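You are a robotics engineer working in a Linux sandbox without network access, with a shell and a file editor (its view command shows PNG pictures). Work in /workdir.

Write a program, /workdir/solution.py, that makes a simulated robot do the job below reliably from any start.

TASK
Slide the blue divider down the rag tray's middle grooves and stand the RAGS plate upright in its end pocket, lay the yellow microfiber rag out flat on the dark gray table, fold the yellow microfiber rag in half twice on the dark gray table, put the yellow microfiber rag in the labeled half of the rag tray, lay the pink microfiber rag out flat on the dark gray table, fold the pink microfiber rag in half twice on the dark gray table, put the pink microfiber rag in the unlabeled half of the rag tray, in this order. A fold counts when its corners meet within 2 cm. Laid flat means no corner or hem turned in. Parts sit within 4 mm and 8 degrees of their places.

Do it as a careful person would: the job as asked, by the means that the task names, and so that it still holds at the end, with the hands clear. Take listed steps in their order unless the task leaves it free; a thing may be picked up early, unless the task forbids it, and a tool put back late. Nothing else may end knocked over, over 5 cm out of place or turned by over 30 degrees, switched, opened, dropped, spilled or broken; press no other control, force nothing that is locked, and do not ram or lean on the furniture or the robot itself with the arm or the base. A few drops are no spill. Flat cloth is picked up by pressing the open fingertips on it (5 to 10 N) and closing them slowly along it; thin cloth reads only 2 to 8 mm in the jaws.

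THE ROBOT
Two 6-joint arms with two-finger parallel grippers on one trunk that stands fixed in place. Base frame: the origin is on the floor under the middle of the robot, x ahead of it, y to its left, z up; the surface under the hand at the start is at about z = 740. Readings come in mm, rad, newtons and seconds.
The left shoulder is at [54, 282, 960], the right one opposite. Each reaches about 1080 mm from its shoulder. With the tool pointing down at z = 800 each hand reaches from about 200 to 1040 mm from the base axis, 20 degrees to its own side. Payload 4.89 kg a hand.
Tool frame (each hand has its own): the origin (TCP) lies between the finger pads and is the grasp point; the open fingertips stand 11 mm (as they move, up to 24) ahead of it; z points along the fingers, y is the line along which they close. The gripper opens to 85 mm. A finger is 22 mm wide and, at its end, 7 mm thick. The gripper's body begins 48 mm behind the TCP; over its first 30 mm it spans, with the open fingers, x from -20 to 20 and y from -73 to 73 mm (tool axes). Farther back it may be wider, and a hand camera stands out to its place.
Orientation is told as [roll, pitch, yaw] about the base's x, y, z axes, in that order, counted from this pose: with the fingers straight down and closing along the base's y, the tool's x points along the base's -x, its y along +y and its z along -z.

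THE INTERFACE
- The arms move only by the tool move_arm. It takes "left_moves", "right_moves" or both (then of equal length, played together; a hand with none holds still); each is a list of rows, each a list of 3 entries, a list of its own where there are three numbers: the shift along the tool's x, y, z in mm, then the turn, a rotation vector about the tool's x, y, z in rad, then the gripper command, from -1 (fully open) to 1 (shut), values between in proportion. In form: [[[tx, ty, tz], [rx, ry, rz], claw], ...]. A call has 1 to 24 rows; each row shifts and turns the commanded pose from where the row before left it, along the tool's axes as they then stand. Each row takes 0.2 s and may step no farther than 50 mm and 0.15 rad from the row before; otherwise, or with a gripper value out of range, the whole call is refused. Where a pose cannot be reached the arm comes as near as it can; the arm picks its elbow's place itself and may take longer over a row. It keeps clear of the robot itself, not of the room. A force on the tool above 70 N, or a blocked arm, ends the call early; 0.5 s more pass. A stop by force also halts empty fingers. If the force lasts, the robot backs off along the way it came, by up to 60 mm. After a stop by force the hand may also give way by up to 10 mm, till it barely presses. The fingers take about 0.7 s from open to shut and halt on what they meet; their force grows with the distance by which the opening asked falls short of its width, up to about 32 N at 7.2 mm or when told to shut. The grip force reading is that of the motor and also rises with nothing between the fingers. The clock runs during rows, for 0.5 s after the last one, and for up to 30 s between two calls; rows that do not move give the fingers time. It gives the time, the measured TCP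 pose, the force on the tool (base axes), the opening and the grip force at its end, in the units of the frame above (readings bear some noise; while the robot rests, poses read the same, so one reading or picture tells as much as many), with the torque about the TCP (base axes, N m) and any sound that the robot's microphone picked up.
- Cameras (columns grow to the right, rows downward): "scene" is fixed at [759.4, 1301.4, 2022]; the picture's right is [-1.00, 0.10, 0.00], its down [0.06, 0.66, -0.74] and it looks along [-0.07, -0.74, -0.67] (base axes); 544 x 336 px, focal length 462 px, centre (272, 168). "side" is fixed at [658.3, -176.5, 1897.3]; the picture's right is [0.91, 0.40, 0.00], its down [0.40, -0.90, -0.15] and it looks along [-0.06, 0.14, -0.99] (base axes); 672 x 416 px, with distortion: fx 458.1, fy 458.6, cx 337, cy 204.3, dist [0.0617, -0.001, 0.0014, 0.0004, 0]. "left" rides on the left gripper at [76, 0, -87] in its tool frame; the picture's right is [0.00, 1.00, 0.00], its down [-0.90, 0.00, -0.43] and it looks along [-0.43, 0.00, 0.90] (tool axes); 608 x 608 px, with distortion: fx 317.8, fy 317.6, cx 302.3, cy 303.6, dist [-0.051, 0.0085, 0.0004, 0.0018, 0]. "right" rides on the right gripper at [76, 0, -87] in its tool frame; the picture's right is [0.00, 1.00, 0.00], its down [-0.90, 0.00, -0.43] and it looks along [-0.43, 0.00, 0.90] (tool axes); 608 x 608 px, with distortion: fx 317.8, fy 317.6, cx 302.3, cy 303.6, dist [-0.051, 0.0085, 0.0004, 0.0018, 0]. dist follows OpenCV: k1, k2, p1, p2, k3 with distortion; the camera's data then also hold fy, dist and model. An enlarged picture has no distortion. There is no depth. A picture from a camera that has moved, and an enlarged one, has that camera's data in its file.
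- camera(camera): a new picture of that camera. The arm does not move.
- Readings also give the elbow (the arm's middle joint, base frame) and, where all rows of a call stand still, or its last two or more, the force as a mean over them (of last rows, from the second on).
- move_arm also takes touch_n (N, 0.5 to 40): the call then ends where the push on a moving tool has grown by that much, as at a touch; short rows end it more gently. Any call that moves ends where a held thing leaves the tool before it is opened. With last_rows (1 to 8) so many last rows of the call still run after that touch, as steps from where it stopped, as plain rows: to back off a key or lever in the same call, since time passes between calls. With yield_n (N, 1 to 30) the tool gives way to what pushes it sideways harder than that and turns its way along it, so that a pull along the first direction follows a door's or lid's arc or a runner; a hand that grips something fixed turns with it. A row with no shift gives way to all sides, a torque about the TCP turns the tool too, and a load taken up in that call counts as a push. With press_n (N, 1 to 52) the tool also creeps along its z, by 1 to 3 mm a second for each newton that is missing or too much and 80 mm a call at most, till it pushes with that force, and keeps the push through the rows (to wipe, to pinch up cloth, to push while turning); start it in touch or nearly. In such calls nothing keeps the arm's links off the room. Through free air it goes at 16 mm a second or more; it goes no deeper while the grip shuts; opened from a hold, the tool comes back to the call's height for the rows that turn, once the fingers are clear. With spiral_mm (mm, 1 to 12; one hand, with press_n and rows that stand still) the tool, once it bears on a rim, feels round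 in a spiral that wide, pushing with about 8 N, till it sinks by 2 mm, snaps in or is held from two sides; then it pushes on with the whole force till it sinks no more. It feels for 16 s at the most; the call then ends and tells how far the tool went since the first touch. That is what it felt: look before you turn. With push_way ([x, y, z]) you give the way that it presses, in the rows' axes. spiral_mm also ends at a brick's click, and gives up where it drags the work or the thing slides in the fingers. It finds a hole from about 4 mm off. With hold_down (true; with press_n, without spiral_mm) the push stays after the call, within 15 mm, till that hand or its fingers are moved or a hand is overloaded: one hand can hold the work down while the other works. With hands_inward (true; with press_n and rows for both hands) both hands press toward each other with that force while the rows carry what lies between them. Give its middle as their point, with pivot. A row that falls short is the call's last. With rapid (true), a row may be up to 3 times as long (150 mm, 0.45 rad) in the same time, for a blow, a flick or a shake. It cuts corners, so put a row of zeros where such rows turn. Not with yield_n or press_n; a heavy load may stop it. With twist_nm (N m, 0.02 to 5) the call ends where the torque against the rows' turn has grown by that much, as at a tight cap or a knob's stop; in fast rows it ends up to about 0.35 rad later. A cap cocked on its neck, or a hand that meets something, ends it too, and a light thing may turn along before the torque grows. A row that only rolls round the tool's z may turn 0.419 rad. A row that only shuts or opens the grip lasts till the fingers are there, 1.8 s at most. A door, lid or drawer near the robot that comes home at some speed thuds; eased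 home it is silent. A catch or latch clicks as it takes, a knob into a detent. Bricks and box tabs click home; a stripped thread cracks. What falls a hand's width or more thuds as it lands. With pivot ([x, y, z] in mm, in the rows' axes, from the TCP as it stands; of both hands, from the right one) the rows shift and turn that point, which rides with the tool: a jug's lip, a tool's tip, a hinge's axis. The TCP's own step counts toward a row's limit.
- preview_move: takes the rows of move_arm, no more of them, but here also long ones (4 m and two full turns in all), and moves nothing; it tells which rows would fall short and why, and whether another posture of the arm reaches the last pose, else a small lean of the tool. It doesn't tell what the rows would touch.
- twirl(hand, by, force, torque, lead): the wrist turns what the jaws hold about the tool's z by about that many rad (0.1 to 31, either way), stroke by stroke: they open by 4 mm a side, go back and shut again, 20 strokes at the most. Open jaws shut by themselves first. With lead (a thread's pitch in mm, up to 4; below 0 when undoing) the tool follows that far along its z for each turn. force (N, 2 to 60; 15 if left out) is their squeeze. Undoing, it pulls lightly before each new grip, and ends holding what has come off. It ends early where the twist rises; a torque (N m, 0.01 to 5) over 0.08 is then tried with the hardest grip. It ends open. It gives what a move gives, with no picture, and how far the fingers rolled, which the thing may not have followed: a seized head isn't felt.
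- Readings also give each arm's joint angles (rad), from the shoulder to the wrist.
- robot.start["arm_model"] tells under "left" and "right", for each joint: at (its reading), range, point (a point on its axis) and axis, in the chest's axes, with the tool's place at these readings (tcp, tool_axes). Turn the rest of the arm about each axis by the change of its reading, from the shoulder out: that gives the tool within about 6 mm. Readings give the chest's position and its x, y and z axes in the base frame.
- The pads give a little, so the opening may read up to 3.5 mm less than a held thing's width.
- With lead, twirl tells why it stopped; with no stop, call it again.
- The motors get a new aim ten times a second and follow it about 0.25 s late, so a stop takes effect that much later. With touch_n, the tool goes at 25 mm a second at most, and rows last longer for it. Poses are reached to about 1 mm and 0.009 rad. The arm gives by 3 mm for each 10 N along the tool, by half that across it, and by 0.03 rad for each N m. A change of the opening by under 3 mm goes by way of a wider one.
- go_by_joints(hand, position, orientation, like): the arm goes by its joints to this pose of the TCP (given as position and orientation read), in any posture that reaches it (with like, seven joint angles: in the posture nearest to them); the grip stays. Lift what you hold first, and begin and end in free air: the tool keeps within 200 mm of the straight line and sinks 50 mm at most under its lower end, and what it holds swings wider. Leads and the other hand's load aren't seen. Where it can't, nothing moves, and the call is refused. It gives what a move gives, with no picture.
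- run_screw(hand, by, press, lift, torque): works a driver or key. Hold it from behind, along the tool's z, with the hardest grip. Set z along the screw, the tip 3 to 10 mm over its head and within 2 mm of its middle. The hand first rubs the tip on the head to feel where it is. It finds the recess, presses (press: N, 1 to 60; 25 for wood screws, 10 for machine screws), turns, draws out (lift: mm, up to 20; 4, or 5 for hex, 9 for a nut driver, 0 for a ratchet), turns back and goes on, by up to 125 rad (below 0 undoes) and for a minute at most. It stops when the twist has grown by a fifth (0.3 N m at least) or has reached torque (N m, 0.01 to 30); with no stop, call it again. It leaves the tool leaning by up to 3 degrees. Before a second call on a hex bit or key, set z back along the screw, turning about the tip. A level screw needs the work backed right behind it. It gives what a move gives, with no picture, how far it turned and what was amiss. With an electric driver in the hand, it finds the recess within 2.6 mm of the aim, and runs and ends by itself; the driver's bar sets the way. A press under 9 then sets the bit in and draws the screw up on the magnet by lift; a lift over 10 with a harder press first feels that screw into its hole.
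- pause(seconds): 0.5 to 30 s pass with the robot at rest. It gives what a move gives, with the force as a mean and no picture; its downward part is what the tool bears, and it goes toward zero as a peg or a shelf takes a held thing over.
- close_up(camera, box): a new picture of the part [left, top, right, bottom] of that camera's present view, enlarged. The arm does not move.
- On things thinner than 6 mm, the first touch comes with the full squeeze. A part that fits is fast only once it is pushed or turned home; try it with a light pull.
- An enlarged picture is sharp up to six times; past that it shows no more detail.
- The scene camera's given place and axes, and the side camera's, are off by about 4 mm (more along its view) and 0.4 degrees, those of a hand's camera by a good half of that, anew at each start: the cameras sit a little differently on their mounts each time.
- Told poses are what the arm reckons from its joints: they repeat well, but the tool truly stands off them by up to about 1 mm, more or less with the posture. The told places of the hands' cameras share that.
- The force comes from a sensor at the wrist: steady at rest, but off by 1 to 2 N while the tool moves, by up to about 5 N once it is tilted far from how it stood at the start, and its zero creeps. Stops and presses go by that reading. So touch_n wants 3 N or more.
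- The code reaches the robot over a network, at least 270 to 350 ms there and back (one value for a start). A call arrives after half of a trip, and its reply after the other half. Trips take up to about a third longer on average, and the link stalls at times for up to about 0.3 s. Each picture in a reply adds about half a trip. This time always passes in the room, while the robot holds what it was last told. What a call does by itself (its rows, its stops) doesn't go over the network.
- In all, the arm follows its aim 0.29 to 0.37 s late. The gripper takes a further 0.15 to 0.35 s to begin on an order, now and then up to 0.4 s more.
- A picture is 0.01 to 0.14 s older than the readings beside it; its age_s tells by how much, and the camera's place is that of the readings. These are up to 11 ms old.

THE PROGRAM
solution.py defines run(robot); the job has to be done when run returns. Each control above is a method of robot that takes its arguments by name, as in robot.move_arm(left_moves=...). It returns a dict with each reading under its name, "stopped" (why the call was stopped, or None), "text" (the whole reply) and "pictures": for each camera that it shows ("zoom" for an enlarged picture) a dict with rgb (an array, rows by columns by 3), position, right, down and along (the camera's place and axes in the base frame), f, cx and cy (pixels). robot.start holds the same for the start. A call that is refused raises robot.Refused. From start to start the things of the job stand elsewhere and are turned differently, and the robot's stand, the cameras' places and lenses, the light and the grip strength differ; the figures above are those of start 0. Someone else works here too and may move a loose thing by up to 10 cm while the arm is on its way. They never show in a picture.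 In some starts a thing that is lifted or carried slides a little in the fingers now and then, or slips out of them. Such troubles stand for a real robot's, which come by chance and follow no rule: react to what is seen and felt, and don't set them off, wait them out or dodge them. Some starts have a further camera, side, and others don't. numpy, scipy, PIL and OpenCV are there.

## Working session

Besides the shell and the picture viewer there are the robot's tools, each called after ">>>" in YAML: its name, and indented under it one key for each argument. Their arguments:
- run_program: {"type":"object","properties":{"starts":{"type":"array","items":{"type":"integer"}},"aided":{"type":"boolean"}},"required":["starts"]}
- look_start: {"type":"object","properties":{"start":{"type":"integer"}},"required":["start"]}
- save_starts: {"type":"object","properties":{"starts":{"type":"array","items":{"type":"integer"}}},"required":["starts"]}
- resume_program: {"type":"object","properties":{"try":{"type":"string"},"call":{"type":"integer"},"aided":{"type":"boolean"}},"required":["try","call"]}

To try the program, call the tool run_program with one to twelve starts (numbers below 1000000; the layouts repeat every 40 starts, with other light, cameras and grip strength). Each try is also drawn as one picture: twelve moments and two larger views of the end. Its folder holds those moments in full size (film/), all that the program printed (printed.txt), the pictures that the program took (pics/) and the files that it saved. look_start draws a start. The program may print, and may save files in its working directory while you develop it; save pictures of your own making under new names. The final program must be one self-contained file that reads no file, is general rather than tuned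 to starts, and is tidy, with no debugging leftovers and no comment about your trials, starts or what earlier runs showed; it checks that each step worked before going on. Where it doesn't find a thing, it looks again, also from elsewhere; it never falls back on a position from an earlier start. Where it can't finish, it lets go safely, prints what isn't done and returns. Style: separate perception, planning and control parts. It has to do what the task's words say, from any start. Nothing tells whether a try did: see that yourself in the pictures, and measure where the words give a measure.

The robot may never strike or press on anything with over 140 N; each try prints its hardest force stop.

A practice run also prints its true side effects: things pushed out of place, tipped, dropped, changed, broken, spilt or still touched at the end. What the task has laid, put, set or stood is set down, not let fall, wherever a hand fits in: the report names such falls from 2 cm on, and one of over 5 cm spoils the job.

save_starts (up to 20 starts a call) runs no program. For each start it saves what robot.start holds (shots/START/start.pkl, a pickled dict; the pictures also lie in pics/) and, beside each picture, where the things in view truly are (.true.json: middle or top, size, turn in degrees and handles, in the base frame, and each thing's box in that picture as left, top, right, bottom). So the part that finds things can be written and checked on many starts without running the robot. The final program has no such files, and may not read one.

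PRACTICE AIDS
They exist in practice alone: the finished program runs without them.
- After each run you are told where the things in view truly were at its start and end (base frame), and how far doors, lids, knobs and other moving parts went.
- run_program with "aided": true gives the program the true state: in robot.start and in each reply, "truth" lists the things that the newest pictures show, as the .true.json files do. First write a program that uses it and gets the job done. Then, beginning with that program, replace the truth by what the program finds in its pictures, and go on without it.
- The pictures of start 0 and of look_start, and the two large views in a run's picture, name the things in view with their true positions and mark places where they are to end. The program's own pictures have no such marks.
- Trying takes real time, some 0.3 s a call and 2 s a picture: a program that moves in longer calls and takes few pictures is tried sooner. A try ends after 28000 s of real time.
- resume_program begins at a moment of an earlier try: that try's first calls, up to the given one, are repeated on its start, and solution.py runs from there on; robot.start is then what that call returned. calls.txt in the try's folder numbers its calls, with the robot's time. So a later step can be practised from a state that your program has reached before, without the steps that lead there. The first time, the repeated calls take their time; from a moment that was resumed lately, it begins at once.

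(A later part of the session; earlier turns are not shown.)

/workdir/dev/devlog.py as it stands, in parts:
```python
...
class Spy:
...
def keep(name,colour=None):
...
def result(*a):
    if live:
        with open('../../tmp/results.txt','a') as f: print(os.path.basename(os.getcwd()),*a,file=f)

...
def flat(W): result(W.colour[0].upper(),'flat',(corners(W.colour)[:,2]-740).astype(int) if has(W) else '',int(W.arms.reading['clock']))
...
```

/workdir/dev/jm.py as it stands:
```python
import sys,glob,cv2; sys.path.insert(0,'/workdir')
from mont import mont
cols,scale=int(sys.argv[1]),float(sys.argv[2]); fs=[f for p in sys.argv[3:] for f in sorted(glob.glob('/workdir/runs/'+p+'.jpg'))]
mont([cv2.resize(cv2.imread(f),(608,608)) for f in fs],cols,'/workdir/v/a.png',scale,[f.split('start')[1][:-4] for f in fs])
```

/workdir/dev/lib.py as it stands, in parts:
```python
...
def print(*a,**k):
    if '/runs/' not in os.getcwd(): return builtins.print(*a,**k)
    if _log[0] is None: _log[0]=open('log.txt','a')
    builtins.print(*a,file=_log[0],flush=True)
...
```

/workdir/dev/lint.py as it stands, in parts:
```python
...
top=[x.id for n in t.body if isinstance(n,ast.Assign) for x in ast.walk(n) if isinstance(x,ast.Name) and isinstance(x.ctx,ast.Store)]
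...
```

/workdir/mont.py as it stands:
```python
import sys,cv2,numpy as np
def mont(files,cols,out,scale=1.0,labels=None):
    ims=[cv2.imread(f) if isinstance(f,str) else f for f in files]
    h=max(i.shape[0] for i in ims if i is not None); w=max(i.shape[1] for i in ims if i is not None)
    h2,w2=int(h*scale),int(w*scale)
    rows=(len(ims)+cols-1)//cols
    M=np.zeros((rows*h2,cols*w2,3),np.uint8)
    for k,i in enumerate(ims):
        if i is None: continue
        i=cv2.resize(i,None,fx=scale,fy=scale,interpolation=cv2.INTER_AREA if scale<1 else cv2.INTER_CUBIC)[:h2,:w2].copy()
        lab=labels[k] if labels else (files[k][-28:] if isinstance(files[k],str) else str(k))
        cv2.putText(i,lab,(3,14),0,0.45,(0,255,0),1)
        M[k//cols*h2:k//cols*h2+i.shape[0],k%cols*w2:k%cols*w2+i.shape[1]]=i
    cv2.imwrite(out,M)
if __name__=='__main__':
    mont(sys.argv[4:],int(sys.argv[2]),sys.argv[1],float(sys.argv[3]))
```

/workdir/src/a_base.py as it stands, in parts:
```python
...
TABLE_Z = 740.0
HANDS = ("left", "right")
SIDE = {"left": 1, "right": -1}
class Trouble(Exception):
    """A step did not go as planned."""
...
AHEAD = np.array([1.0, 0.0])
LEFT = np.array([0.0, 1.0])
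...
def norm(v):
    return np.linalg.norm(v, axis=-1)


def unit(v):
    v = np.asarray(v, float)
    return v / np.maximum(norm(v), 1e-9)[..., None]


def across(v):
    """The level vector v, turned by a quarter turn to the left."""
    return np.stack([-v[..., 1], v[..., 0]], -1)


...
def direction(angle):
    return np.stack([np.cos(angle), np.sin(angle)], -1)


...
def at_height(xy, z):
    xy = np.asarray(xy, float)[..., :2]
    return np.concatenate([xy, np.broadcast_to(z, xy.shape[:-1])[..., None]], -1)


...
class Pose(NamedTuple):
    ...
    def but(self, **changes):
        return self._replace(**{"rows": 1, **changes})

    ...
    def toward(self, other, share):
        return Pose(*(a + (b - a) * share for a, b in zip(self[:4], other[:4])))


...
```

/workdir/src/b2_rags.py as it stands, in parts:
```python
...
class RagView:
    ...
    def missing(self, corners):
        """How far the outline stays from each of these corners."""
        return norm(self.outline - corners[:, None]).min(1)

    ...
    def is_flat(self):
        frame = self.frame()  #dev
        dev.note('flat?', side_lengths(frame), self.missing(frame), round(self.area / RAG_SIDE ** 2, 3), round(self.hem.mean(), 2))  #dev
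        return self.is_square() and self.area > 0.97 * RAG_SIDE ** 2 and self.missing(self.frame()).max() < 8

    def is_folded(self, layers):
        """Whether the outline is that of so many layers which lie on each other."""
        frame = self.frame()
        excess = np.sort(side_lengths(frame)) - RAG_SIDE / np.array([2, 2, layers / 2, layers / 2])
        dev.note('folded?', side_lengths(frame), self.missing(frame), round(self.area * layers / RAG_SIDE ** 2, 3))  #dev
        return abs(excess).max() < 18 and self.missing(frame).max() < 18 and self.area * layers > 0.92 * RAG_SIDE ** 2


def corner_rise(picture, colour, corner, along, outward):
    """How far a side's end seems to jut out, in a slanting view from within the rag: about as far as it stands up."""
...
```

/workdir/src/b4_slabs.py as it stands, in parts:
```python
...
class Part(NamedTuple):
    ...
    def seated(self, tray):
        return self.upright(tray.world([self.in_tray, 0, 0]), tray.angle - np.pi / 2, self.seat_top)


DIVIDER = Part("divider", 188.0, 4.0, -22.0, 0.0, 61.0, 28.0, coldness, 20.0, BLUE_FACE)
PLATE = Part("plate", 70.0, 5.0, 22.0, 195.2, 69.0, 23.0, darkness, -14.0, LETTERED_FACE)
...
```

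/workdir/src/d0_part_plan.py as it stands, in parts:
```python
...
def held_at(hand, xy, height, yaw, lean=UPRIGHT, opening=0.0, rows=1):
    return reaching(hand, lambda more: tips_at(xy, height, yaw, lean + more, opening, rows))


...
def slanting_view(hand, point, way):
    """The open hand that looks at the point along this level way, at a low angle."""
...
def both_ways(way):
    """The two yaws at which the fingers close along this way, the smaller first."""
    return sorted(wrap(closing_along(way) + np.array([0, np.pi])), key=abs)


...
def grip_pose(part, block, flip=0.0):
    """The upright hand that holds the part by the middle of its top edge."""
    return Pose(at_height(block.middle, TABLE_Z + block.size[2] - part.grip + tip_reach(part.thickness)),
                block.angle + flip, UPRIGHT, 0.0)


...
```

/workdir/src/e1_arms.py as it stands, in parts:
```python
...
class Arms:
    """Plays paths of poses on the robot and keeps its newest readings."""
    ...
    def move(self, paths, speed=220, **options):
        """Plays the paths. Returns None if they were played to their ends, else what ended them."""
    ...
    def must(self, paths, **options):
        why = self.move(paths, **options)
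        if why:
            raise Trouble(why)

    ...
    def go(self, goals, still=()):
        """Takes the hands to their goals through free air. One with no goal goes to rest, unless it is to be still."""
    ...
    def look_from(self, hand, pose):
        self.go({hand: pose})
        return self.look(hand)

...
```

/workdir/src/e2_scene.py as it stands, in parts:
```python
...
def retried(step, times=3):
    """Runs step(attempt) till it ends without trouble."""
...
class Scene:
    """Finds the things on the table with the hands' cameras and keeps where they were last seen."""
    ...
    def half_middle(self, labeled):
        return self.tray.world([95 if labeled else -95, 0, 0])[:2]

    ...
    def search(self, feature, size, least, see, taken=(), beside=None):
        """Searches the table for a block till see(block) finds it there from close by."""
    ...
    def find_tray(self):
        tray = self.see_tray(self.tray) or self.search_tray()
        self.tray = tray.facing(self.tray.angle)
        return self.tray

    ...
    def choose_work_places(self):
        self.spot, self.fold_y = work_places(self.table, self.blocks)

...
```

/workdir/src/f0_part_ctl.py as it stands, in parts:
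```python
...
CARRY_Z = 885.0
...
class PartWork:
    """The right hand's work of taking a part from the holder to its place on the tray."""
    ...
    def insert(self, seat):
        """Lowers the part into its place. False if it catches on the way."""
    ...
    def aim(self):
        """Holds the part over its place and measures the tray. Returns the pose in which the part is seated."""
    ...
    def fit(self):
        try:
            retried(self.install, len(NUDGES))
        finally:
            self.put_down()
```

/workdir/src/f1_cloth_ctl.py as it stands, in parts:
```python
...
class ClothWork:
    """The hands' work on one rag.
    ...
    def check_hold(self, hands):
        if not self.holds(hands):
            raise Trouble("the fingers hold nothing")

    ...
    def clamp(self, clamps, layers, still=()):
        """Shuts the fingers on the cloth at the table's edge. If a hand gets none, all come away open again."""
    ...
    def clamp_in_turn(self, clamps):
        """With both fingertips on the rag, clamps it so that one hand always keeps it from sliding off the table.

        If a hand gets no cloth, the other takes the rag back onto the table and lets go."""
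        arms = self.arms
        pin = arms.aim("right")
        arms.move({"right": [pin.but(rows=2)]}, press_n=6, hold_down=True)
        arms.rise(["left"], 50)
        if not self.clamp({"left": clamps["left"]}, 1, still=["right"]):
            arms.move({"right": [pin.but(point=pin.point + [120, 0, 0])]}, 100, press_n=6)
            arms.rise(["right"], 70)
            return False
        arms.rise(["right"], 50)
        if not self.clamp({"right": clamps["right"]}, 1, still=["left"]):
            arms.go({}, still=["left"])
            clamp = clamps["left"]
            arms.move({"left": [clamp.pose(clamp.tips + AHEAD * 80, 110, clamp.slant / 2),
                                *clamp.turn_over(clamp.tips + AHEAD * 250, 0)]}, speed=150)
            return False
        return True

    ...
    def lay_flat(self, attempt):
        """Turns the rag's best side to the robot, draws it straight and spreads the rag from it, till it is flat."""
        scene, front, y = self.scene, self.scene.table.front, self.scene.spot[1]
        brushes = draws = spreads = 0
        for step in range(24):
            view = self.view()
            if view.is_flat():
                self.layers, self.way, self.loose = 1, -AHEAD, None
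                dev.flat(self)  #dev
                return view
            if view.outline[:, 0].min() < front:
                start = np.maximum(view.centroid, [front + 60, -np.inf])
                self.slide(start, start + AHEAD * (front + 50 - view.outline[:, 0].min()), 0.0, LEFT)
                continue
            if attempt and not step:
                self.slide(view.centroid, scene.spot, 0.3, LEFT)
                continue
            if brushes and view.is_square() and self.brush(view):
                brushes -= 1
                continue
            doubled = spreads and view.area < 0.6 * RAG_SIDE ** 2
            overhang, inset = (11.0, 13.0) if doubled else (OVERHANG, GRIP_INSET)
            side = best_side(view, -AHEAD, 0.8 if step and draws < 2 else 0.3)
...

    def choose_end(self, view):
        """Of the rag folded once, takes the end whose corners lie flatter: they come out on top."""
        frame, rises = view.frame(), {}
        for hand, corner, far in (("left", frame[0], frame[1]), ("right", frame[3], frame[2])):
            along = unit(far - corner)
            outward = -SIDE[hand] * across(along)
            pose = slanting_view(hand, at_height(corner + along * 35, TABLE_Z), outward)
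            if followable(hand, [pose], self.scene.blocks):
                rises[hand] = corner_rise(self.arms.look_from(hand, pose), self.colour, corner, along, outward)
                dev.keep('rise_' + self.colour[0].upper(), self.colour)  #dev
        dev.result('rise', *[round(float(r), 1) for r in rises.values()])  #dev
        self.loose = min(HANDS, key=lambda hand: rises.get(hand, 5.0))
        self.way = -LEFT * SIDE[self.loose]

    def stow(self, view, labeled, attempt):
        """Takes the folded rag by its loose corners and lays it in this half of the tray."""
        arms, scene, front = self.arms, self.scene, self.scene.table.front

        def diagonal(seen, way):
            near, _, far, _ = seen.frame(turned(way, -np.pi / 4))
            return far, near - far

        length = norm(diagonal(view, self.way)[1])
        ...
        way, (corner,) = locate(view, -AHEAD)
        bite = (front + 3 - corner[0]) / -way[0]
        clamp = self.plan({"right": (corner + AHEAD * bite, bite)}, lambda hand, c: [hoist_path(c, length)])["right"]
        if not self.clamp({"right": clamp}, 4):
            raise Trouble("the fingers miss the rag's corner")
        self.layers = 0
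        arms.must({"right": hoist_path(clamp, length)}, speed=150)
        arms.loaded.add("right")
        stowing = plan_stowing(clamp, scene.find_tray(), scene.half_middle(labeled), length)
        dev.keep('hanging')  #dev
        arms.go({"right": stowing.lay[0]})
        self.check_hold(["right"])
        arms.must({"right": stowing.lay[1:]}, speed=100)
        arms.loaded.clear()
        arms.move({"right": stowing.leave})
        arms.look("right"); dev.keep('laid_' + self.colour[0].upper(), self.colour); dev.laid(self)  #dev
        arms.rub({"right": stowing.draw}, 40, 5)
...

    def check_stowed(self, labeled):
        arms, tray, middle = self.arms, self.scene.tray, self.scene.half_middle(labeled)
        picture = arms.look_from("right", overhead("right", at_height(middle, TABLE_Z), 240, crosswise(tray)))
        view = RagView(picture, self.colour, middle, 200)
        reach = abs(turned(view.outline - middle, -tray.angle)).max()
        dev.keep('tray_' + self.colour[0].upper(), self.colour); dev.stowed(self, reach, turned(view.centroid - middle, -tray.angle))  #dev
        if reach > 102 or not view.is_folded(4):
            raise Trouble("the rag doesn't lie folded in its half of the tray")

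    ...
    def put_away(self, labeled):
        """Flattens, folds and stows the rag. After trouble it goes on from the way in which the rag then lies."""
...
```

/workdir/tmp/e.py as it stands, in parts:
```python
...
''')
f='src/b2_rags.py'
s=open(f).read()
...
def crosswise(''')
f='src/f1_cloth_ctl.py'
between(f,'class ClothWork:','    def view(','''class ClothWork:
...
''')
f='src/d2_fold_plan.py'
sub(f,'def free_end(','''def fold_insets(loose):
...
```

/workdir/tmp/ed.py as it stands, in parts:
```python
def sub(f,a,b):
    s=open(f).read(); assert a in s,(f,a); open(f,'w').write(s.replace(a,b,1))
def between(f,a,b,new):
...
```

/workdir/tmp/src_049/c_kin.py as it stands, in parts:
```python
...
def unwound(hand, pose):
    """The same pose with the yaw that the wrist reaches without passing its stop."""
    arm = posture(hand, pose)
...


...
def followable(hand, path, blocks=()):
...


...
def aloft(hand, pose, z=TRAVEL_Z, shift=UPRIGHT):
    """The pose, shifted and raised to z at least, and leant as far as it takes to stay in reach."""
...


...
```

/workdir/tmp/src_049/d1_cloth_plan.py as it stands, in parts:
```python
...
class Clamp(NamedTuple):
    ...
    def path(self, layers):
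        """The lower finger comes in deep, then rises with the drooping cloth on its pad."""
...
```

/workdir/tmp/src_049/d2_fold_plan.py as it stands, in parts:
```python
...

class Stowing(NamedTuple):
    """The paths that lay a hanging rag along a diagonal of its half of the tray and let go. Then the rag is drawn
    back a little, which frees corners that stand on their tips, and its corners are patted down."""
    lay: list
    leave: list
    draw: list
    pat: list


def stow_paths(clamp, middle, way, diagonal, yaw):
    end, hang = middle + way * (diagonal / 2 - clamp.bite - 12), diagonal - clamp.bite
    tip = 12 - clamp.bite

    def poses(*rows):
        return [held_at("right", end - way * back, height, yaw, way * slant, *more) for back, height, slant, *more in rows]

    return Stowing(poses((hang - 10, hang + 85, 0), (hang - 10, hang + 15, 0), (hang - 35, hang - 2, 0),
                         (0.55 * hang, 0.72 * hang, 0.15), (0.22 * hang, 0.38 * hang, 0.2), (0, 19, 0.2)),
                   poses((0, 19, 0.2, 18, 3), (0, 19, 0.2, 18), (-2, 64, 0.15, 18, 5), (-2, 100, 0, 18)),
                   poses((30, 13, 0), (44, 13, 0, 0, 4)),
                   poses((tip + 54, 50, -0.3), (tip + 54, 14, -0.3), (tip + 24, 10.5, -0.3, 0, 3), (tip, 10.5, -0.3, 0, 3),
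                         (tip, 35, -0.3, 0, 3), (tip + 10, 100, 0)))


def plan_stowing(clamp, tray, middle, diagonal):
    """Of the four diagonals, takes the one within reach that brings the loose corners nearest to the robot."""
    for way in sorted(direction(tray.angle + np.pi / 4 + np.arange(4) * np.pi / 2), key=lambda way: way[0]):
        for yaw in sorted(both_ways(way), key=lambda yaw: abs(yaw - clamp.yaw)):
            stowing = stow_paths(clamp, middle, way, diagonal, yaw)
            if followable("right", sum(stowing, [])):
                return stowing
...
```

```bash
cd /workdir; cp -r src tmp/src_050; python3 - <<'E'
import sys; sys.path.insert(0,'tmp')
from ed import *
f='src/d2_fold_plan.py'
between(f,'class Stowing(NamedTuple)',None,'''def stow_paths(clamp, middle, way, diagonal, yaw):
    """The ways to lay a hanging rag along a diagonal of its half of the tray, and to let go."""
    end, hang = middle + way * (diagonal / 2 - clamp.bite - 18), diagonal - clamp.bite

    def poses(*rows):
        return [held_at("right", end - way * back, height, yaw, way * slant, *more) for back, height, slant, *more in rows]

    return (poses((hang - 10, hang + 85, 0), (hang - 10, hang + 15, 0), (hang - 35, hang - 2, 0),
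                  (0.55 * hang, 0.72 * hang, 0.15), (0.22 * hang, 0.38 * hang, 0.2), (0, 19, 0.2)),
            poses((0, 19, 0.2, 18, 3), (0, 19, 0.2, 18), (-2, 64, 0.15, 18, 5), (-2, 115, 0, 18)))


def plan_stowing(clamp, tray, middle, diagonal):
    """Of the four diagonals, takes the one within reach that brings the loose corners nearest to the robot."""
    for way in sorted(direction(tray.angle + np.pi / 4 + np.arange(4) * np.pi / 2), key=lambda way: way[0]):
        for yaw in sorted(both_ways(way), key=lambda yaw: abs(yaw - clamp.yaw)):
            lay, leave = stow_paths(clamp, middle, way, diagonal, yaw)
            if followable("right", lay + leave):
                return lay, leave
    raise Trouble("the tray is out of reach")
''')
f='src/f1_cloth_ctl.py'
between(f,'        stowing = plan_stowing(','    def check_stowed','''        lay, leave = plan_stowing(clamp, scene.find_tray(), scene.half_middle(labeled), length)
        dev.keep('hanging')  #dev
        arms.go({"right": lay[0]})
        self.check_hold(["right"])
        arms.must({"right": lay[1:]}, speed=100)
        arms.loaded.clear()
        arms.move({"right": leave})

''')
sub(f,'''            arms.move({"right": [pin.but(point=pin.point + [120, 0, 0])]}, 100, press_n=6)
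''','''            inward = unit(self.scene.spot - pin.point[:2])
            arms.move({"right": [pin.but(point=pin.point + at_height(inward * 110, 0))]}, 50, press_n=5)
''')
between(f,'    def choose_end(self, view):','    def stow(self','''    def corner_rises(self, view):
        """How far the rag's near corners stand up. Each hand looks across the rag at the one on the other side."""
        frame, rises = view.frame(), {}
        for hand, corner, far in (("left", frame[0], frame[1]), ("right", frame[3], frame[2])):
            along = unit(far - corner)
            outward = -SIDE[hand] * across(along)
            pose = slanting_view(hand, at_height(corner + along * 35, TABLE_Z), outward)
            if followable(hand, [pose], self.scene.blocks):
                rises[hand] = corner_rise(self.arms.look_from(hand, pose), self.colour, corner, along, outward)
                dev.keep('rise_' + self.colour[0].upper(), self.colour)  #dev
        dev.result('rise', *[round(float(r), 1) for r in rises.values()])  #dev
        return rises

    def choose_end(self, view):
        """Of the rag folded once, takes the end whose corners lie flatter: they come out on top."""
        rises = self.corner_rises(view)
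        self.loose = min(HANDS, key=lambda hand: rises.get(hand, 5.0))
        self.way = -LEFT * SIDE[self.loose]

''')
sub(f,'''        """Turns the rag's best side to the robot, draws it straight and spreads the rag from it, till it is flat."""
        scene, front, y = self.scene, self.scene.table.front, self.scene.spot[1]
        brushes = draws = spreads = 0
        for step in range(24):
            view = self.view()
            if view.is_flat():
                self.layers, self.way, self.loose = 1, -AHEAD, None
                dev.flat(self)  #dev
                return view
''','''        """Turns the rag's best side to the robot, draws it straight and spreads the rag from it, till it is flat.

        Near corners that curl up would end on the outside of the folded rag: one more spread turns them over."""
        scene, front, y = self.scene, self.scene.table.front, self.scene.spot[1]
        brushes = draws = spreads = due = 0
        for step in range(24):
            view = self.view()
            if view.is_flat() and spreads >= due:
                dev.flat(self)  #dev
                if due or max(self.corner_rises(view).values(), default=0) < 9:
                    self.layers, self.way, self.loose = 1, -AHEAD, None
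                    return view
                brushes, due = 0, spreads + 1
''')
E
grep -n "def slanting_view" -A12 src/*.py; python3 build.py; python3 dev/lint.py; cat tmp/t_c.py | head -60
```

```text
src/d0_part_plan.py:25:def slanting_view(hand, point, way):
src/d0_part_plan.py-26-    """The open hand that looks at the point along this level way, at a low angle."""
src/d0_part_plan.py-27-    def pose(more):
src/d0_part_plan.py-28-        lean = more - way * 0.7
src/d0_part_plan.py-29-        return Pose(point - Pose(None, heading(way), lean).axes[:, 2] * 150, heading(way), lean)
src/d0_part_plan.py-30-
src/d0_part_plan.py-31-    return reaching(hand, pose)
src/d0_part_plan.py-32-
src/d0_part_plan.py-33-
src/d0_part_plan.py-34-def crosswise(block):
src/d0_part_plan.py-35-    """The yaw across the block at which the camera is on the robot's side."""
src/d0_part_plan.py-36-    return min(wrap(block.angle + np.array([0.5, -0.5]) * np.pi), key=abs)
src/d0_part_plan.py-37-
2315 lines
undefined {}
unused ['pixel']
attrs set()


def setup(robot):
    arms = Arms(robot); scene = Scene(arms); T = dev.truth
    sys_ = __import__('sys'); sys_.path.insert(0, '/workdir/tmp')
    import pickle
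    T = {t['name']: t for t in pickle.load(open(f'/workdir/shots/{dev.n % 40}/truth.pkl', 'rb'))}
    tab = np.array(T['dark gray table']['top']); scene.table = Table(tab[0] - 300, tab[1] + 615)
    lab, unl = (np.array(T[k + ' half of the rag tray']['top'][:2]) for k in ('labeled', 'unlabeled'))
    a = np.radians(T['rag tray']['yaw'] + 90); a = a if direction(a) @ (lab - unl) > 0 else a + np.pi
    scene.tray = Block(np.array(T['rag tray']['centre'][:2]) - 4.5 * direction(a), a, TRAY_SIZE)
    dv, pl = (np.array(T[k]['centre'][:2]) for k in ('tray divider', 'label plate')); a = np.radians(T['tray divider']['yaw'])
    scene.holder = Block((dv + pl) / 2, a, HOLDER_SIZE); scene.choose_work_places()
    scene.find_rag = lambda colour: scene.spot[None]
    return arms, scene


def run(robot):
    robot = dev.Spy(robot)
    arms, scene = setup(robot)
    W = ClothWork(arms, scene, "yellow")
    def show(name):
        v = W.view(); c = dev.corners(); print(name, c.astype(int).tolist(), v.missing(v.frame()).round(), v.is_flat()); return v
    v = show("before")
    f = v.frame(); corner = f[3]; inward = unit(f.mean(0) - corner)
    pose = slanting_view("left", at_height(corner + inward * 30, TABLE_Z), unit(-LEFT * 0.3 + AHEAD * 0.1 + LEFT * 1.3))
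    arms.look_from("right", slanting_view("right", at_height(corner + AHEAD * 35, TABLE_Z), LEFT)); dev.keep("side")
    yaw = both_ways(inward)[0]
    for low in (2.6,):
        path = [standing_at("left", corner + inward * at, yaw, 0).raised(h - 6) for at, h in ((60, 60), (60, low), (-10, low), (-10, 60))]
        arms.go({"left": path[0]}); arms.must({"left": path[1:]}, speed=60)
        show(f"brush {low}")
    path = [standing_at("left", corner + inward * at, yaw, 0).raised(h - 6) for at, h in ((50, 60), (50, 4), (13, 4))]
    arms.go({"left": path[0]}); arms.must({"left": path[1:]}, speed=60)
    arms.move({"left": [path[-1].but(rows=8)]}, press_n=10); print(arms.force("left"), arms.pose("left").tips)
    arms.rise(["left"], 50)
    show("press")
    arms.look_from("right", slanting_view("right", at_height(corner + AHEAD * 35, TABLE_Z), LEFT)); dev.keep("side")
    v = W.view()
    W.slide(v.centroid, scene.spot, -np.pi / 2, LEFT)
    show("turned")
```

```bash
cd /workdir; grep -E "TOP.*(fold_Y|free_Y|tray_Y|laid_Y)|folded\?" runs/048_start219/log.txt | cut -c1-200; grep -E "TOP.*(fold_P|free_P|tray_P)|folded\?" runs/048_start176/log.txt | cut -c1-200; ls runs/048_start219/*.jpg | xargs -n1 basename | tr '\n' ' '
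```

```text
TOP 219 31_free_Y 0.54 844 [[411,-104,746],[523,-99,843],[514,185,844],[410,185,741]] sides [289, 148, 284, 146] max 322
TOP 219 32_free_Y 0.54 844 [[411,-104,746],[524,-99,843],[514,185,844],[410,185,741]] sides [289, 149, 284, 146] max 322
TOP 219 33_fold_Y 0.51 758 [[379,-102,736],[378,-98,750],[395,187,743],[400,189,741]] sides [291, 14, 285, 5] max 291
folded? [146.8 299.8 149.6 298.1] [3.6 1.2 0.8 2. ] 1.031
TOP 219 38_free_Y 0.28 852 [[419,-49,748],[426,-68,741],[510,-60,852],[507,-55,837]] sides [125, 21, 139, 16] max 139
TOP 219 39_free_Y 0.28 851 [[419,-49,748],[426,-68,741],[510,-60,851],[507,-55,837]] sides [125, 21, 138, 15] max 138
TOP 219 40_fold_Y 0.27 761 [[398,-47,743],[415,-67,741],[408,-69,743],[416,-64,743]] sides [24, 26, 7, 9] max 26
folded? [159.2 150.8 153.2 155.2] [10.9  1.4  0.8  2.8] 1.1
TOP 219 44_laid_Y 0.27 765 [[502,-333,747],[492,-357,745],[493,-354,748],[496,-360,747]] sides [27, 26, 4, 6] max 27
TOP 219 45_tray_Y 0.27 765 [[514,-337,747],[504,-361,745],[505,-358,748],[508,-364,747]] sides [27, 26, 4, 6] max 27
folded? [153.  154.6 150.9 157.6] [ 1.1  4.2  0.2 13.5] 1.087
folded? [147.8 299.5 151.3 299.6] [2.6 2.  1.  2.8] 1.039
folded? [152.1 152.7 148.3 150.7] [2.4 0.9 1.1 0.3] 1.058
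folded? [150.8 150.2 149.8 148.8] [0.9 1.9 1.7 4.5] 1.042
folded? [151.5 301.1 148.8 295.1] [3.8 1.3 0.7 1.5] 1.035
folded? [149.5 152.3 150.7 151.4] [2.2 3.  1.4 1.6] 1.056
folded? [154.1 150.1 147.8 149.3] [4.9 2.  1.5 4.1] 1.042
TOP 176 51_free_P 0.59 835 [[561,237,835],[457,237,741],[459,-56,741],[562,-53,834]] sides [290, 140, 293, 138] max 324
TOP 176 52_free_P 0.59 835 [[561,237,835],[457,237,741],[459,-56,741],[562,-53,834]] sides [290, 140, 293, 138] max 324
TOP 176 53_fold_P 0.51 768 [[458,235,743],[455,239,741],[445,-53,741],[459,-56,744]] sides [291, 5, 292, 14] max 295
folded? [154.5 299.1 150.6 299.3] [5.8 1.9 1.2 2.7] 1.054
TOP 176 58_free_P 0.3 846 [[466,54,741],[460,49,752],[552,86,835],[559,74,839]] sides [136, 13, 129, 14] max 136
TOP 176 59_free_P 0.3 846 [[466,54,741],[460,49,752],[552,86,835],[559,74,839]] sides [136, 13, 129, 14] max 136
TOP 176 60_fold_P 0.26 762 [[466,56,741],[459,53,743],[459,54,745],[457,40,748]] sides [19, 7, 2, 14] max 19
folded? [151.3 150.9 154.  150.5] [2.  3.1 7.  2.9] 1.064
TOP 176 65_tray_P 0.26 764 [[578,-147,745],[571,-150,748],[571,-152,750],[573,-165,752]] sides [19, 8, 2, 13] max 19
folded? [153.7 154.6 154.3 152.5] [7.5 3.6 8.2 1.8] 1.083
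01_holder.jpg 02_see_divider.jpg 03_gripped.jpg 04_hover.jpg 05_seated.jpg 06_see_plate.jpg 07_gripped.jpg 08_hover.jpg 09_righted.jpg 10_seated.jpg 11_park_P.jpg 12_park_P.jpg 13_layflat_Y.jpg 14_layflat_Y.jpg 15_layflat_Y.jpg 16_layflat_Y.jpg 17_layflat_Y.jpg 18_layflat_Y.jpg 19_layflat_Y.jpg 20_layflat_Y.jpg 21_layflat_Y.jpg 22_layflat_Y.jpg 23_layflat_Y.jpg 24_layflat_Y.jpg 25_layflat_Y.jpg 26_layflat_Y.jpg 27_layflat_Y.jpg 28_toedge_Y.jpg 29_toedge_Y.jpg 30_toedge_Y.jpg 31_free_Y.jpg 32_free_Y.jpg 33_fold_Y.jpg 34_rise_Y.jpg 35_rise_Y.jpg 36_toedge_Y.jpg 37_toedge_Y.jpg 38_free_Y.jpg 39_free_Y.jpg 40_fold_Y.jpg 41_toedge_Y.jpg 42_toedge_Y.jpg 43_hanging.jpg 44_laid_Y.jpg 45_tray_Y.jpg 46_layflat_P.jpg 47_layflat_P.jpg 48_layflat_P.jpg 49_layflat_P.jpg 50_layflat_P.jpg 51_toedge_P.jpg 52_toedge_P.jpg 53_toedge_P.jpg 54_free_P.jpg 55_free_P.jpg 56_fold_P.jpg 57_rise_P.jpg 58_rise_P.jpg 59_toedge_P.jpg 60_toedge_P.jpg 61_free_P.jpg 62_free_P.jpg 63_fold_P.jpg 64_toedge_P.jpg 65_toedge_P.jpg 66_hanging.jpg 67_laid_P.jpg 68_tray_P.jpg 
```

```bash
cd /workdir; python3 dev/jm.py 4 0.62 '048_start219/30_*' '048_start219/31_*' '048_start219/33_*' '048_start219/3[45]_*' '048_start219/40_*' '048_start176/53_*' '048_start176/60_*'
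```

```text
(no output)
```

View /workdir/v/a.png

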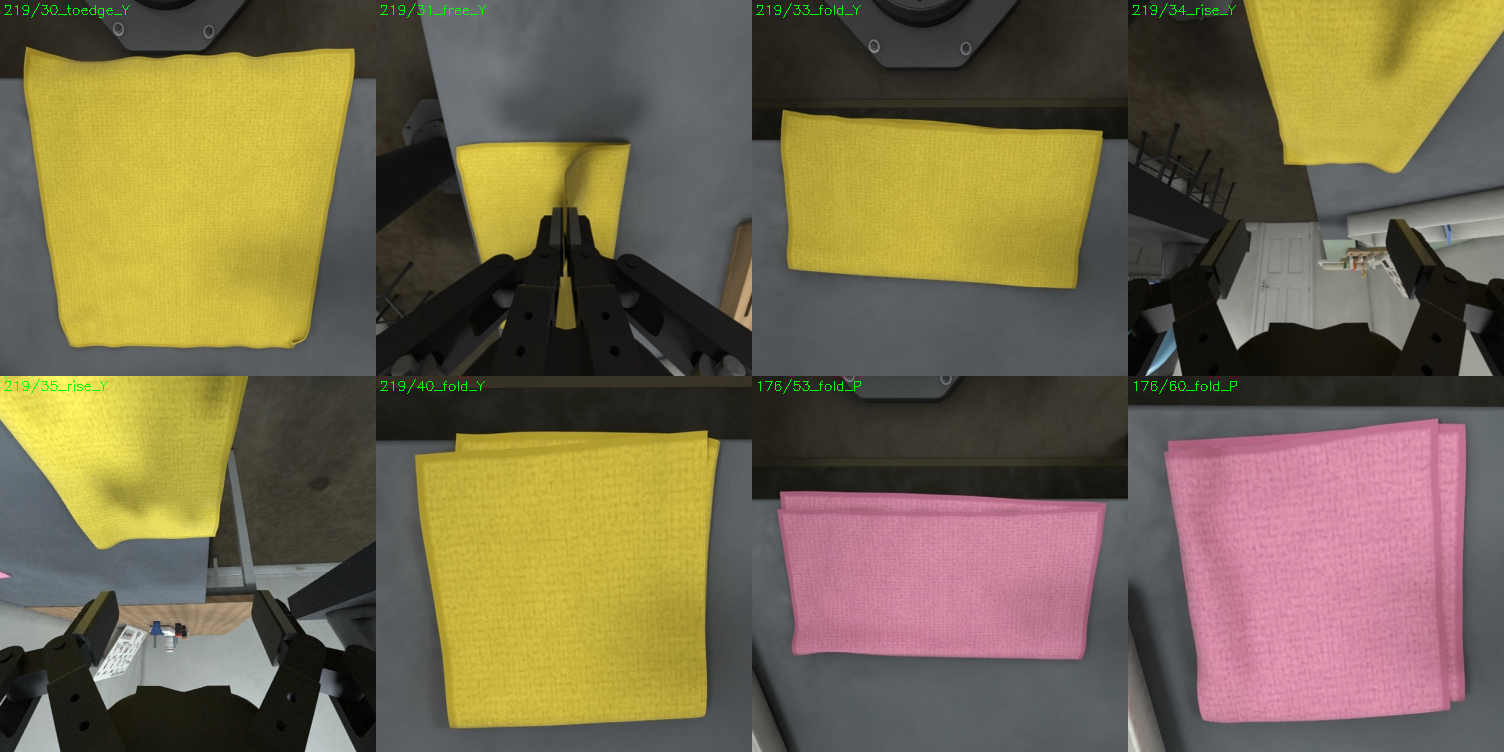

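```bash
cd /workdir; cat > tmp/fs.py <<'E'
import glob,re,sys,numpy as np
rows=[]
for f in sorted(sum([glob.glob(f'/workdir/runs/{r}_start*/log.txt') for r in sys.argv[1:]],[])):
    L=open(f).read().split('\n')
    for i,l in enumerate(L):
        if l.startswith('TOP') and '_fold_' in l and i+1<len(L) and L[i+1].startswith('folded?'):
            c=np.array(eval(re.search(r'\[\[.*\]\]',l)[0]),float); v=[float(x) for x in re.findall(r'\d+\.?\d*',L[i+1])]
            d=np.linalg.norm(c[:,None]-c[None],axis=-1); dxy=np.linalg.norm((c[:,None]-c[None])[...,:2],axis=-1)
            if max(v[:4])>220: 
                j=np.argsort(d[0])[1]; k=[a for a in range(1,4) if a!=j]; rows.append((1,max(d[0,j],d[k[0],k[1]]),max(dxy[0,j],dxy[k[0],k[1]]),f[14:26],l.split()[2],v))
            else: rows.append((2,d.max(),dxy.max(),f[14:26],l.split()[2],v))
for n in (1,2):
    R=sorted([r for r in rows if r[0]==n],key=lambda r:-r[1]); print('F',n,len(R),'3d',np.percentile([r[1] for r in R],[50,75,90]).round())
    for r in R[:14]+R[14::8]: print(int(r[1]),int(r[2]),r[3],r[4],r[5])
E
python3 tmp/fs.py 044 048
```

```text
F 1 36 3d [ 7. 13. 19.]
33 33 044_start172 47_fold_P [147.6, 300.8, 148.5, 297.9, 0.8, 0.9, 1.5, 0.7, 1.028]
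23 11 044_start167 22_fold_Y [150.6, 298.5, 145.2, 297.0, 4.6, 1.2, 1.1, 1.9, 1.021]
20 8 048_start204 38_fold_Y [149.6, 299.0, 145.7, 293.3, 4.1, 1.3, 1.6, 1.1, 1.011]
18 7 048_start163 31_fold_Y [148.5, 299.8, 147.6, 296.7, 3.1, 1.2, 1.3, 5.1, 1.021]
18 13 044_start172 26_fold_Y [148.9, 298.1, 145.1, 295.8, 1.6, 1.0, 6.7, 2.5, 1.008]
16 11 048_start202 21_fold_Y [148.3, 295.9, 146.7, 293.7, 0.3, 2.0, 1.3, 0.8, 1.008]
15 14 044_start168 42_fold_P [151.8, 303.6, 147.0, 298.3, 1.6, 0.8, 2.0, 1.1, 1.045]
14 14 048_start176 53_fold_P [154.5, 299.1, 150.6, 299.3, 5.8, 1.9, 1.2, 2.7, 1.054]
14 5 048_start219 33_fold_Y [146.8, 299.8, 149.6, 298.1, 3.6, 1.2, 0.8, 2.0, 1.031]
12 10 044_start165 46_fold_P [152.6, 302.2, 145.5, 297.7, 3.9, 1.7, 1.8, 6.4, 1.031]
11 11 048_start163 53_fold_P [151.4, 301.8, 146.9, 297.1, 1.9, 1.3, 0.5, 1.2, 1.036]
10 10 044_start166 43_fold_P [150.5, 303.0, 146.1, 297.4, 2.0, 1.7, 0.4, 1.1, 1.036]
10 7 048_start174 21_fold_Y [150.1, 301.8, 149.2, 297.0, 1.5, 2.4, 2.3, 1.5, 1.035]
9 9 044_start160 45_fold_P [147.1, 294.9, 145.4, 296.7, 3.5, 0.5, 0.3, 1.9, 1.005]
9 8 044_start160 23_fold_Y [145.2, 296.2, 146.0, 294.4, 3.5, 0.9, 0.8, 2.8, 1.001]
6 6 044_start167 41_fold_P [150.9, 300.2, 147.8, 295.1, 4.5, 0.4, 2.1, 1.3, 1.028]
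4 4 048_start174 42_fold_P [151.2, 301.7, 147.3, 300.0, 4.3, 0.7, 1.4, 0.1, 1.04]
F 2 36 3d [ 9. 12. 16.]
26 26 048_start219 40_fold_Y [159.2, 150.8, 153.2, 155.2, 10.9, 1.4, 0.8, 2.8, 1.1]
23 8 048_start204 45_fold_Y [149.4, 150.1, 148.0, 150.3, 1.2, 1.3, 2.7, 4.4, 1.034]
19 18 048_start176 60_fold_P [151.3, 150.9, 154.0, 150.5, 2.0, 3.1, 7.0, 2.9, 1.064]
19 12 044_start160 30_fold_Y [152.0, 145.4, 148.1, 151.9, 6.1, 1.9, 2.5, 4.5, 1.031]
13 9 048_start174 28_fold_Y [148.8, 151.4, 150.4, 157.2, 1.3, 1.6, 1.6, 4.0, 1.07]
12 12 044_start165 53_fold_P [150.0, 149.9, 152.7, 158.6, 0.8, 1.3, 0.2, 7.2, 1.079]
12 11 044_start167 29_fold_Y [148.1, 148.6, 150.3, 151.1, 1.0, 1.1, 0.5, 4.7, 1.038]
12 5 044_start172 33_fold_Y [150.4, 150.7, 148.1, 149.8, 1.7, 2.0, 2.2, 0.1, 1.04]
11 11 044_start176 26_fold_Y [150.4, 149.0, 149.8, 156.5, 7.8, 0.3, 1.1, 0.8, 1.062]
11 5 048_start210 61_fold_P [149.6, 152.7, 150.6, 149.2, 1.3, 0.7, 0.7, 1.9, 1.052]
11 10 044_start165 33_fold_Y [149.7, 151.2, 151.0, 153.1, 0.3, 1.4, 1.7, 3.8, 1.06]
11 10 044_start166 29_fold_Y [149.3, 150.8, 150.8, 151.6, 1.8, 0.7, 2.1, 0.8, 1.054]
10 10 044_start160 52_fold_P [147.9, 146.9, 148.7, 151.1, 4.9, 0.4, 1.7, 0.8, 1.03]
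10 10 044_start166 50_fold_P [141.4, 155.8, 149.5, 156.8, 0.5, 0.5, 2.4, 4.5, 1.054]
10 9 044_start168 49_fold_P [150.2, 151.2, 151.7, 152.7, 4.1, 1.2, 2.4, 1.7, 1.064]
7 4 048_start204 67_fold_P [148.3, 149.1, 149.6, 152.0, 1.0, 3.0, 2.4, 4.8, 1.037]
6 3 048_start201 33_fold_Y [148.1, 149.0, 147.3, 151.1, 1.2, 1.6, 0.3, 4.5, 1.026]
```

```bash
cd /workdir; cat tmp/t_p.py; cat build.py; cat tmp/m6.py; nproc
```

```text
def run(robot):
    robot = dev.Spy(robot)
    arms = Arms(robot); scene = Scene(arms)
    def mishap(W):
        k = dev.n // 40 + dev.n + (3 if W.part is PLATE else 0)
        share = (0.05, 0.35, 0.6, 0.85, 1.03, 0.2, 0.95)[k % 7]
        a = arms.aim("right"); b = unwound("right", aloft("right", grip_pose(W.part, W.part.seated(scene.tray), W.flip), CARRY_Z))
        p = a.toward(b, share); way = unit(b.point - a.point)
        arms.move({"right": [p.but(point=p.point - way * 30), p.but(opening=16, point=p.point - way * 15), p.but(opening=16), p.but(opening=16, point=p.point + way * 15), p.but(opening=16, point=p.point + way * 30)]})
        arms.move({"right": [arms.aim("right").but(opening=0, rows=4)]})
        raise Trouble(f"test drop {share}")
    dev.mishap = mishap
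    try:
        retried(scene.survey)
        for part in (DIVIDER, PLATE):
            PartWork(arms, scene, part).fit()
            dev.result('FITTED', part.name, int(arms.reading['clock']))
    except Trouble as e:
        dev.result('TROUBLE', e)
    arms.go({})
import sys,glob,re
final='final' in sys.argv; tail=[a for a in sys.argv[1:] if a.endswith('.py')]
files=sorted(glob.glob('/workdir/src/[a-f]*.py'))+(tail or sorted(glob.glob('/workdir/src/g*.py')))
s=''.join(open(f).read() for f in files)
if final: s=''.join(l for l in s.splitlines(True) if not l.rstrip().endswith('#dev'))
else:
    log=open('/workdir/dev/devlog.py').read()
    log=log[:log.index('def snap(')]+log[log.index('def corners('):log.index('def cached(')]+log[log.index('def spread('):]
    s=s.replace('\nTABLE_Z = ',"import types; dev=types.ModuleType('dev'); exec("+repr(log)+",dev.__dict__)\nTABLE_Z = ",1)
open('/workdir/solution.py','w').write(s); compile(s,'solution.py','exec'); print(len(s.splitlines()),'lines')
import sys,re,glob,pickle,numpy as np
for n in sys.argv[2:]:
    d=f'/workdir/runs/{sys.argv[1]}_start{n}/'; print('==',n); out=[]; on=False
    for l in open(d+'log.txt'):
        m=re.match(r'TOP \d+ (\d+_(search|close|edge|edged)_(\w+))',l)
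        if m:
            T=pickle.load(open(d+m[1]+'.pkl','rb'))[1]; t=T.get('label plate' if m[3]=='plate' else 'tray divider')
            out.append(f"\n{m[1][:8]} T{np.array(t['centre']).astype(int).tolist()}{np.array(t['foot_top_z']).astype(int)-740}".replace(' ','') if m[2]!='search' else '')
            last=m[2]
        elif l.startswith('slab'): out.append((' '+l[5:].strip() if last=='close' else ' s'+l.split()[1]))
        elif l.startswith('pinched'): out.append(' '+l.strip())
        elif 'left the tool' in l and l.startswith('[') or 'its limit' in l and l.startswith('['): out.append(' !'+re.sub(r'l \[.*?w\S+ ','',l.split('stopped')[0]))
        elif 'slipped' in l: out.append(' SLIP')
    print(re.sub(' +',' ',''.join(out))[:int(__import__('os').environ.get('N',1100))])
2
```

```bash
cd /workdir; python3 - <<'E'
import sys; sys.path.insert(0,'tmp')
from ed import *
f='src/b2_rags.py'
sub(f,'''    def is_folded(self, layers):
        """Whether the outline is that of so many layers which lie on each other."""''','''    def is_folded(self, layers, slack=10.0):
        """Whether the outline is that of so many layers on each other, with no more than this missing at a corner."""''')
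sub(f,'self.missing(frame).max() < 18 and','self.missing(frame).max() < slack and')
sub('src/f1_cloth_ctl.py','if reach > 102 or not view.is_folded(4):','if reach > 102 or not view.is_folded(4, 18):')
E
cat > tmp/t_q.py <<'E'


def run(robot):
    robot = dev.Spy(robot)
    arms = Arms(robot); scene = Scene(arms)
    def mishap(W):
        if (W.part is PLATE) != bool(dev.n % 2): return
        share = (0.05, 0.35, 0.6, 0.85, 1.03, 0.2, 0.95)[(dev.n // 40 + dev.n // 2) % 7]
        a = arms.aim("right"); b = unwound("right", aloft("right", grip_pose(W.part, W.part.seated(scene.tray), W.flip), CARRY_Z))
        p = a.toward(b, share); way = unit(b.point - a.point)
        arms.move({"right": [p.but(point=p.point - way * 30), p.but(opening=16, point=p.point - way * 15), p.but(opening=16), p.but(opening=16, point=p.point + way * 15), p.but(opening=16, point=p.point + way * 30)]})
        arms.move({"right": [arms.aim("right").but(opening=0, rows=4)]})
        raise Trouble(f"test drop {share}")
    dev.mishap = mishap
    retried(scene.survey)
    def parts():
        for part in (DIVIDER, PLATE):
            PartWork(arms, scene, part).fit()
            dev.result('FITTED', part.name, int(arms.reading['clock']))
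    def cloth():
        retried(scene.put_back); scene.choose_work_places(); retried(ClothWork(arms, scene, "pink").park)
        ClothWork(arms, scene, "yellow").put_away(labeled=True)
        ClothWork(arms, scene, "pink").put_away(labeled=False)
    for step in (parts, cloth):
        try:
            step()
        except Trouble as e:
            dev.result('TROUBLE', e)
    arms.go({})
    dev.result('end', arms.reading['clock'])
E
python3 build.py tmp/t_q.py; python3 dev/lint.py; : > tmp/results.txt
```

```text
2310 lines
undefined {}
unused ['pixel']
attrs set()
```

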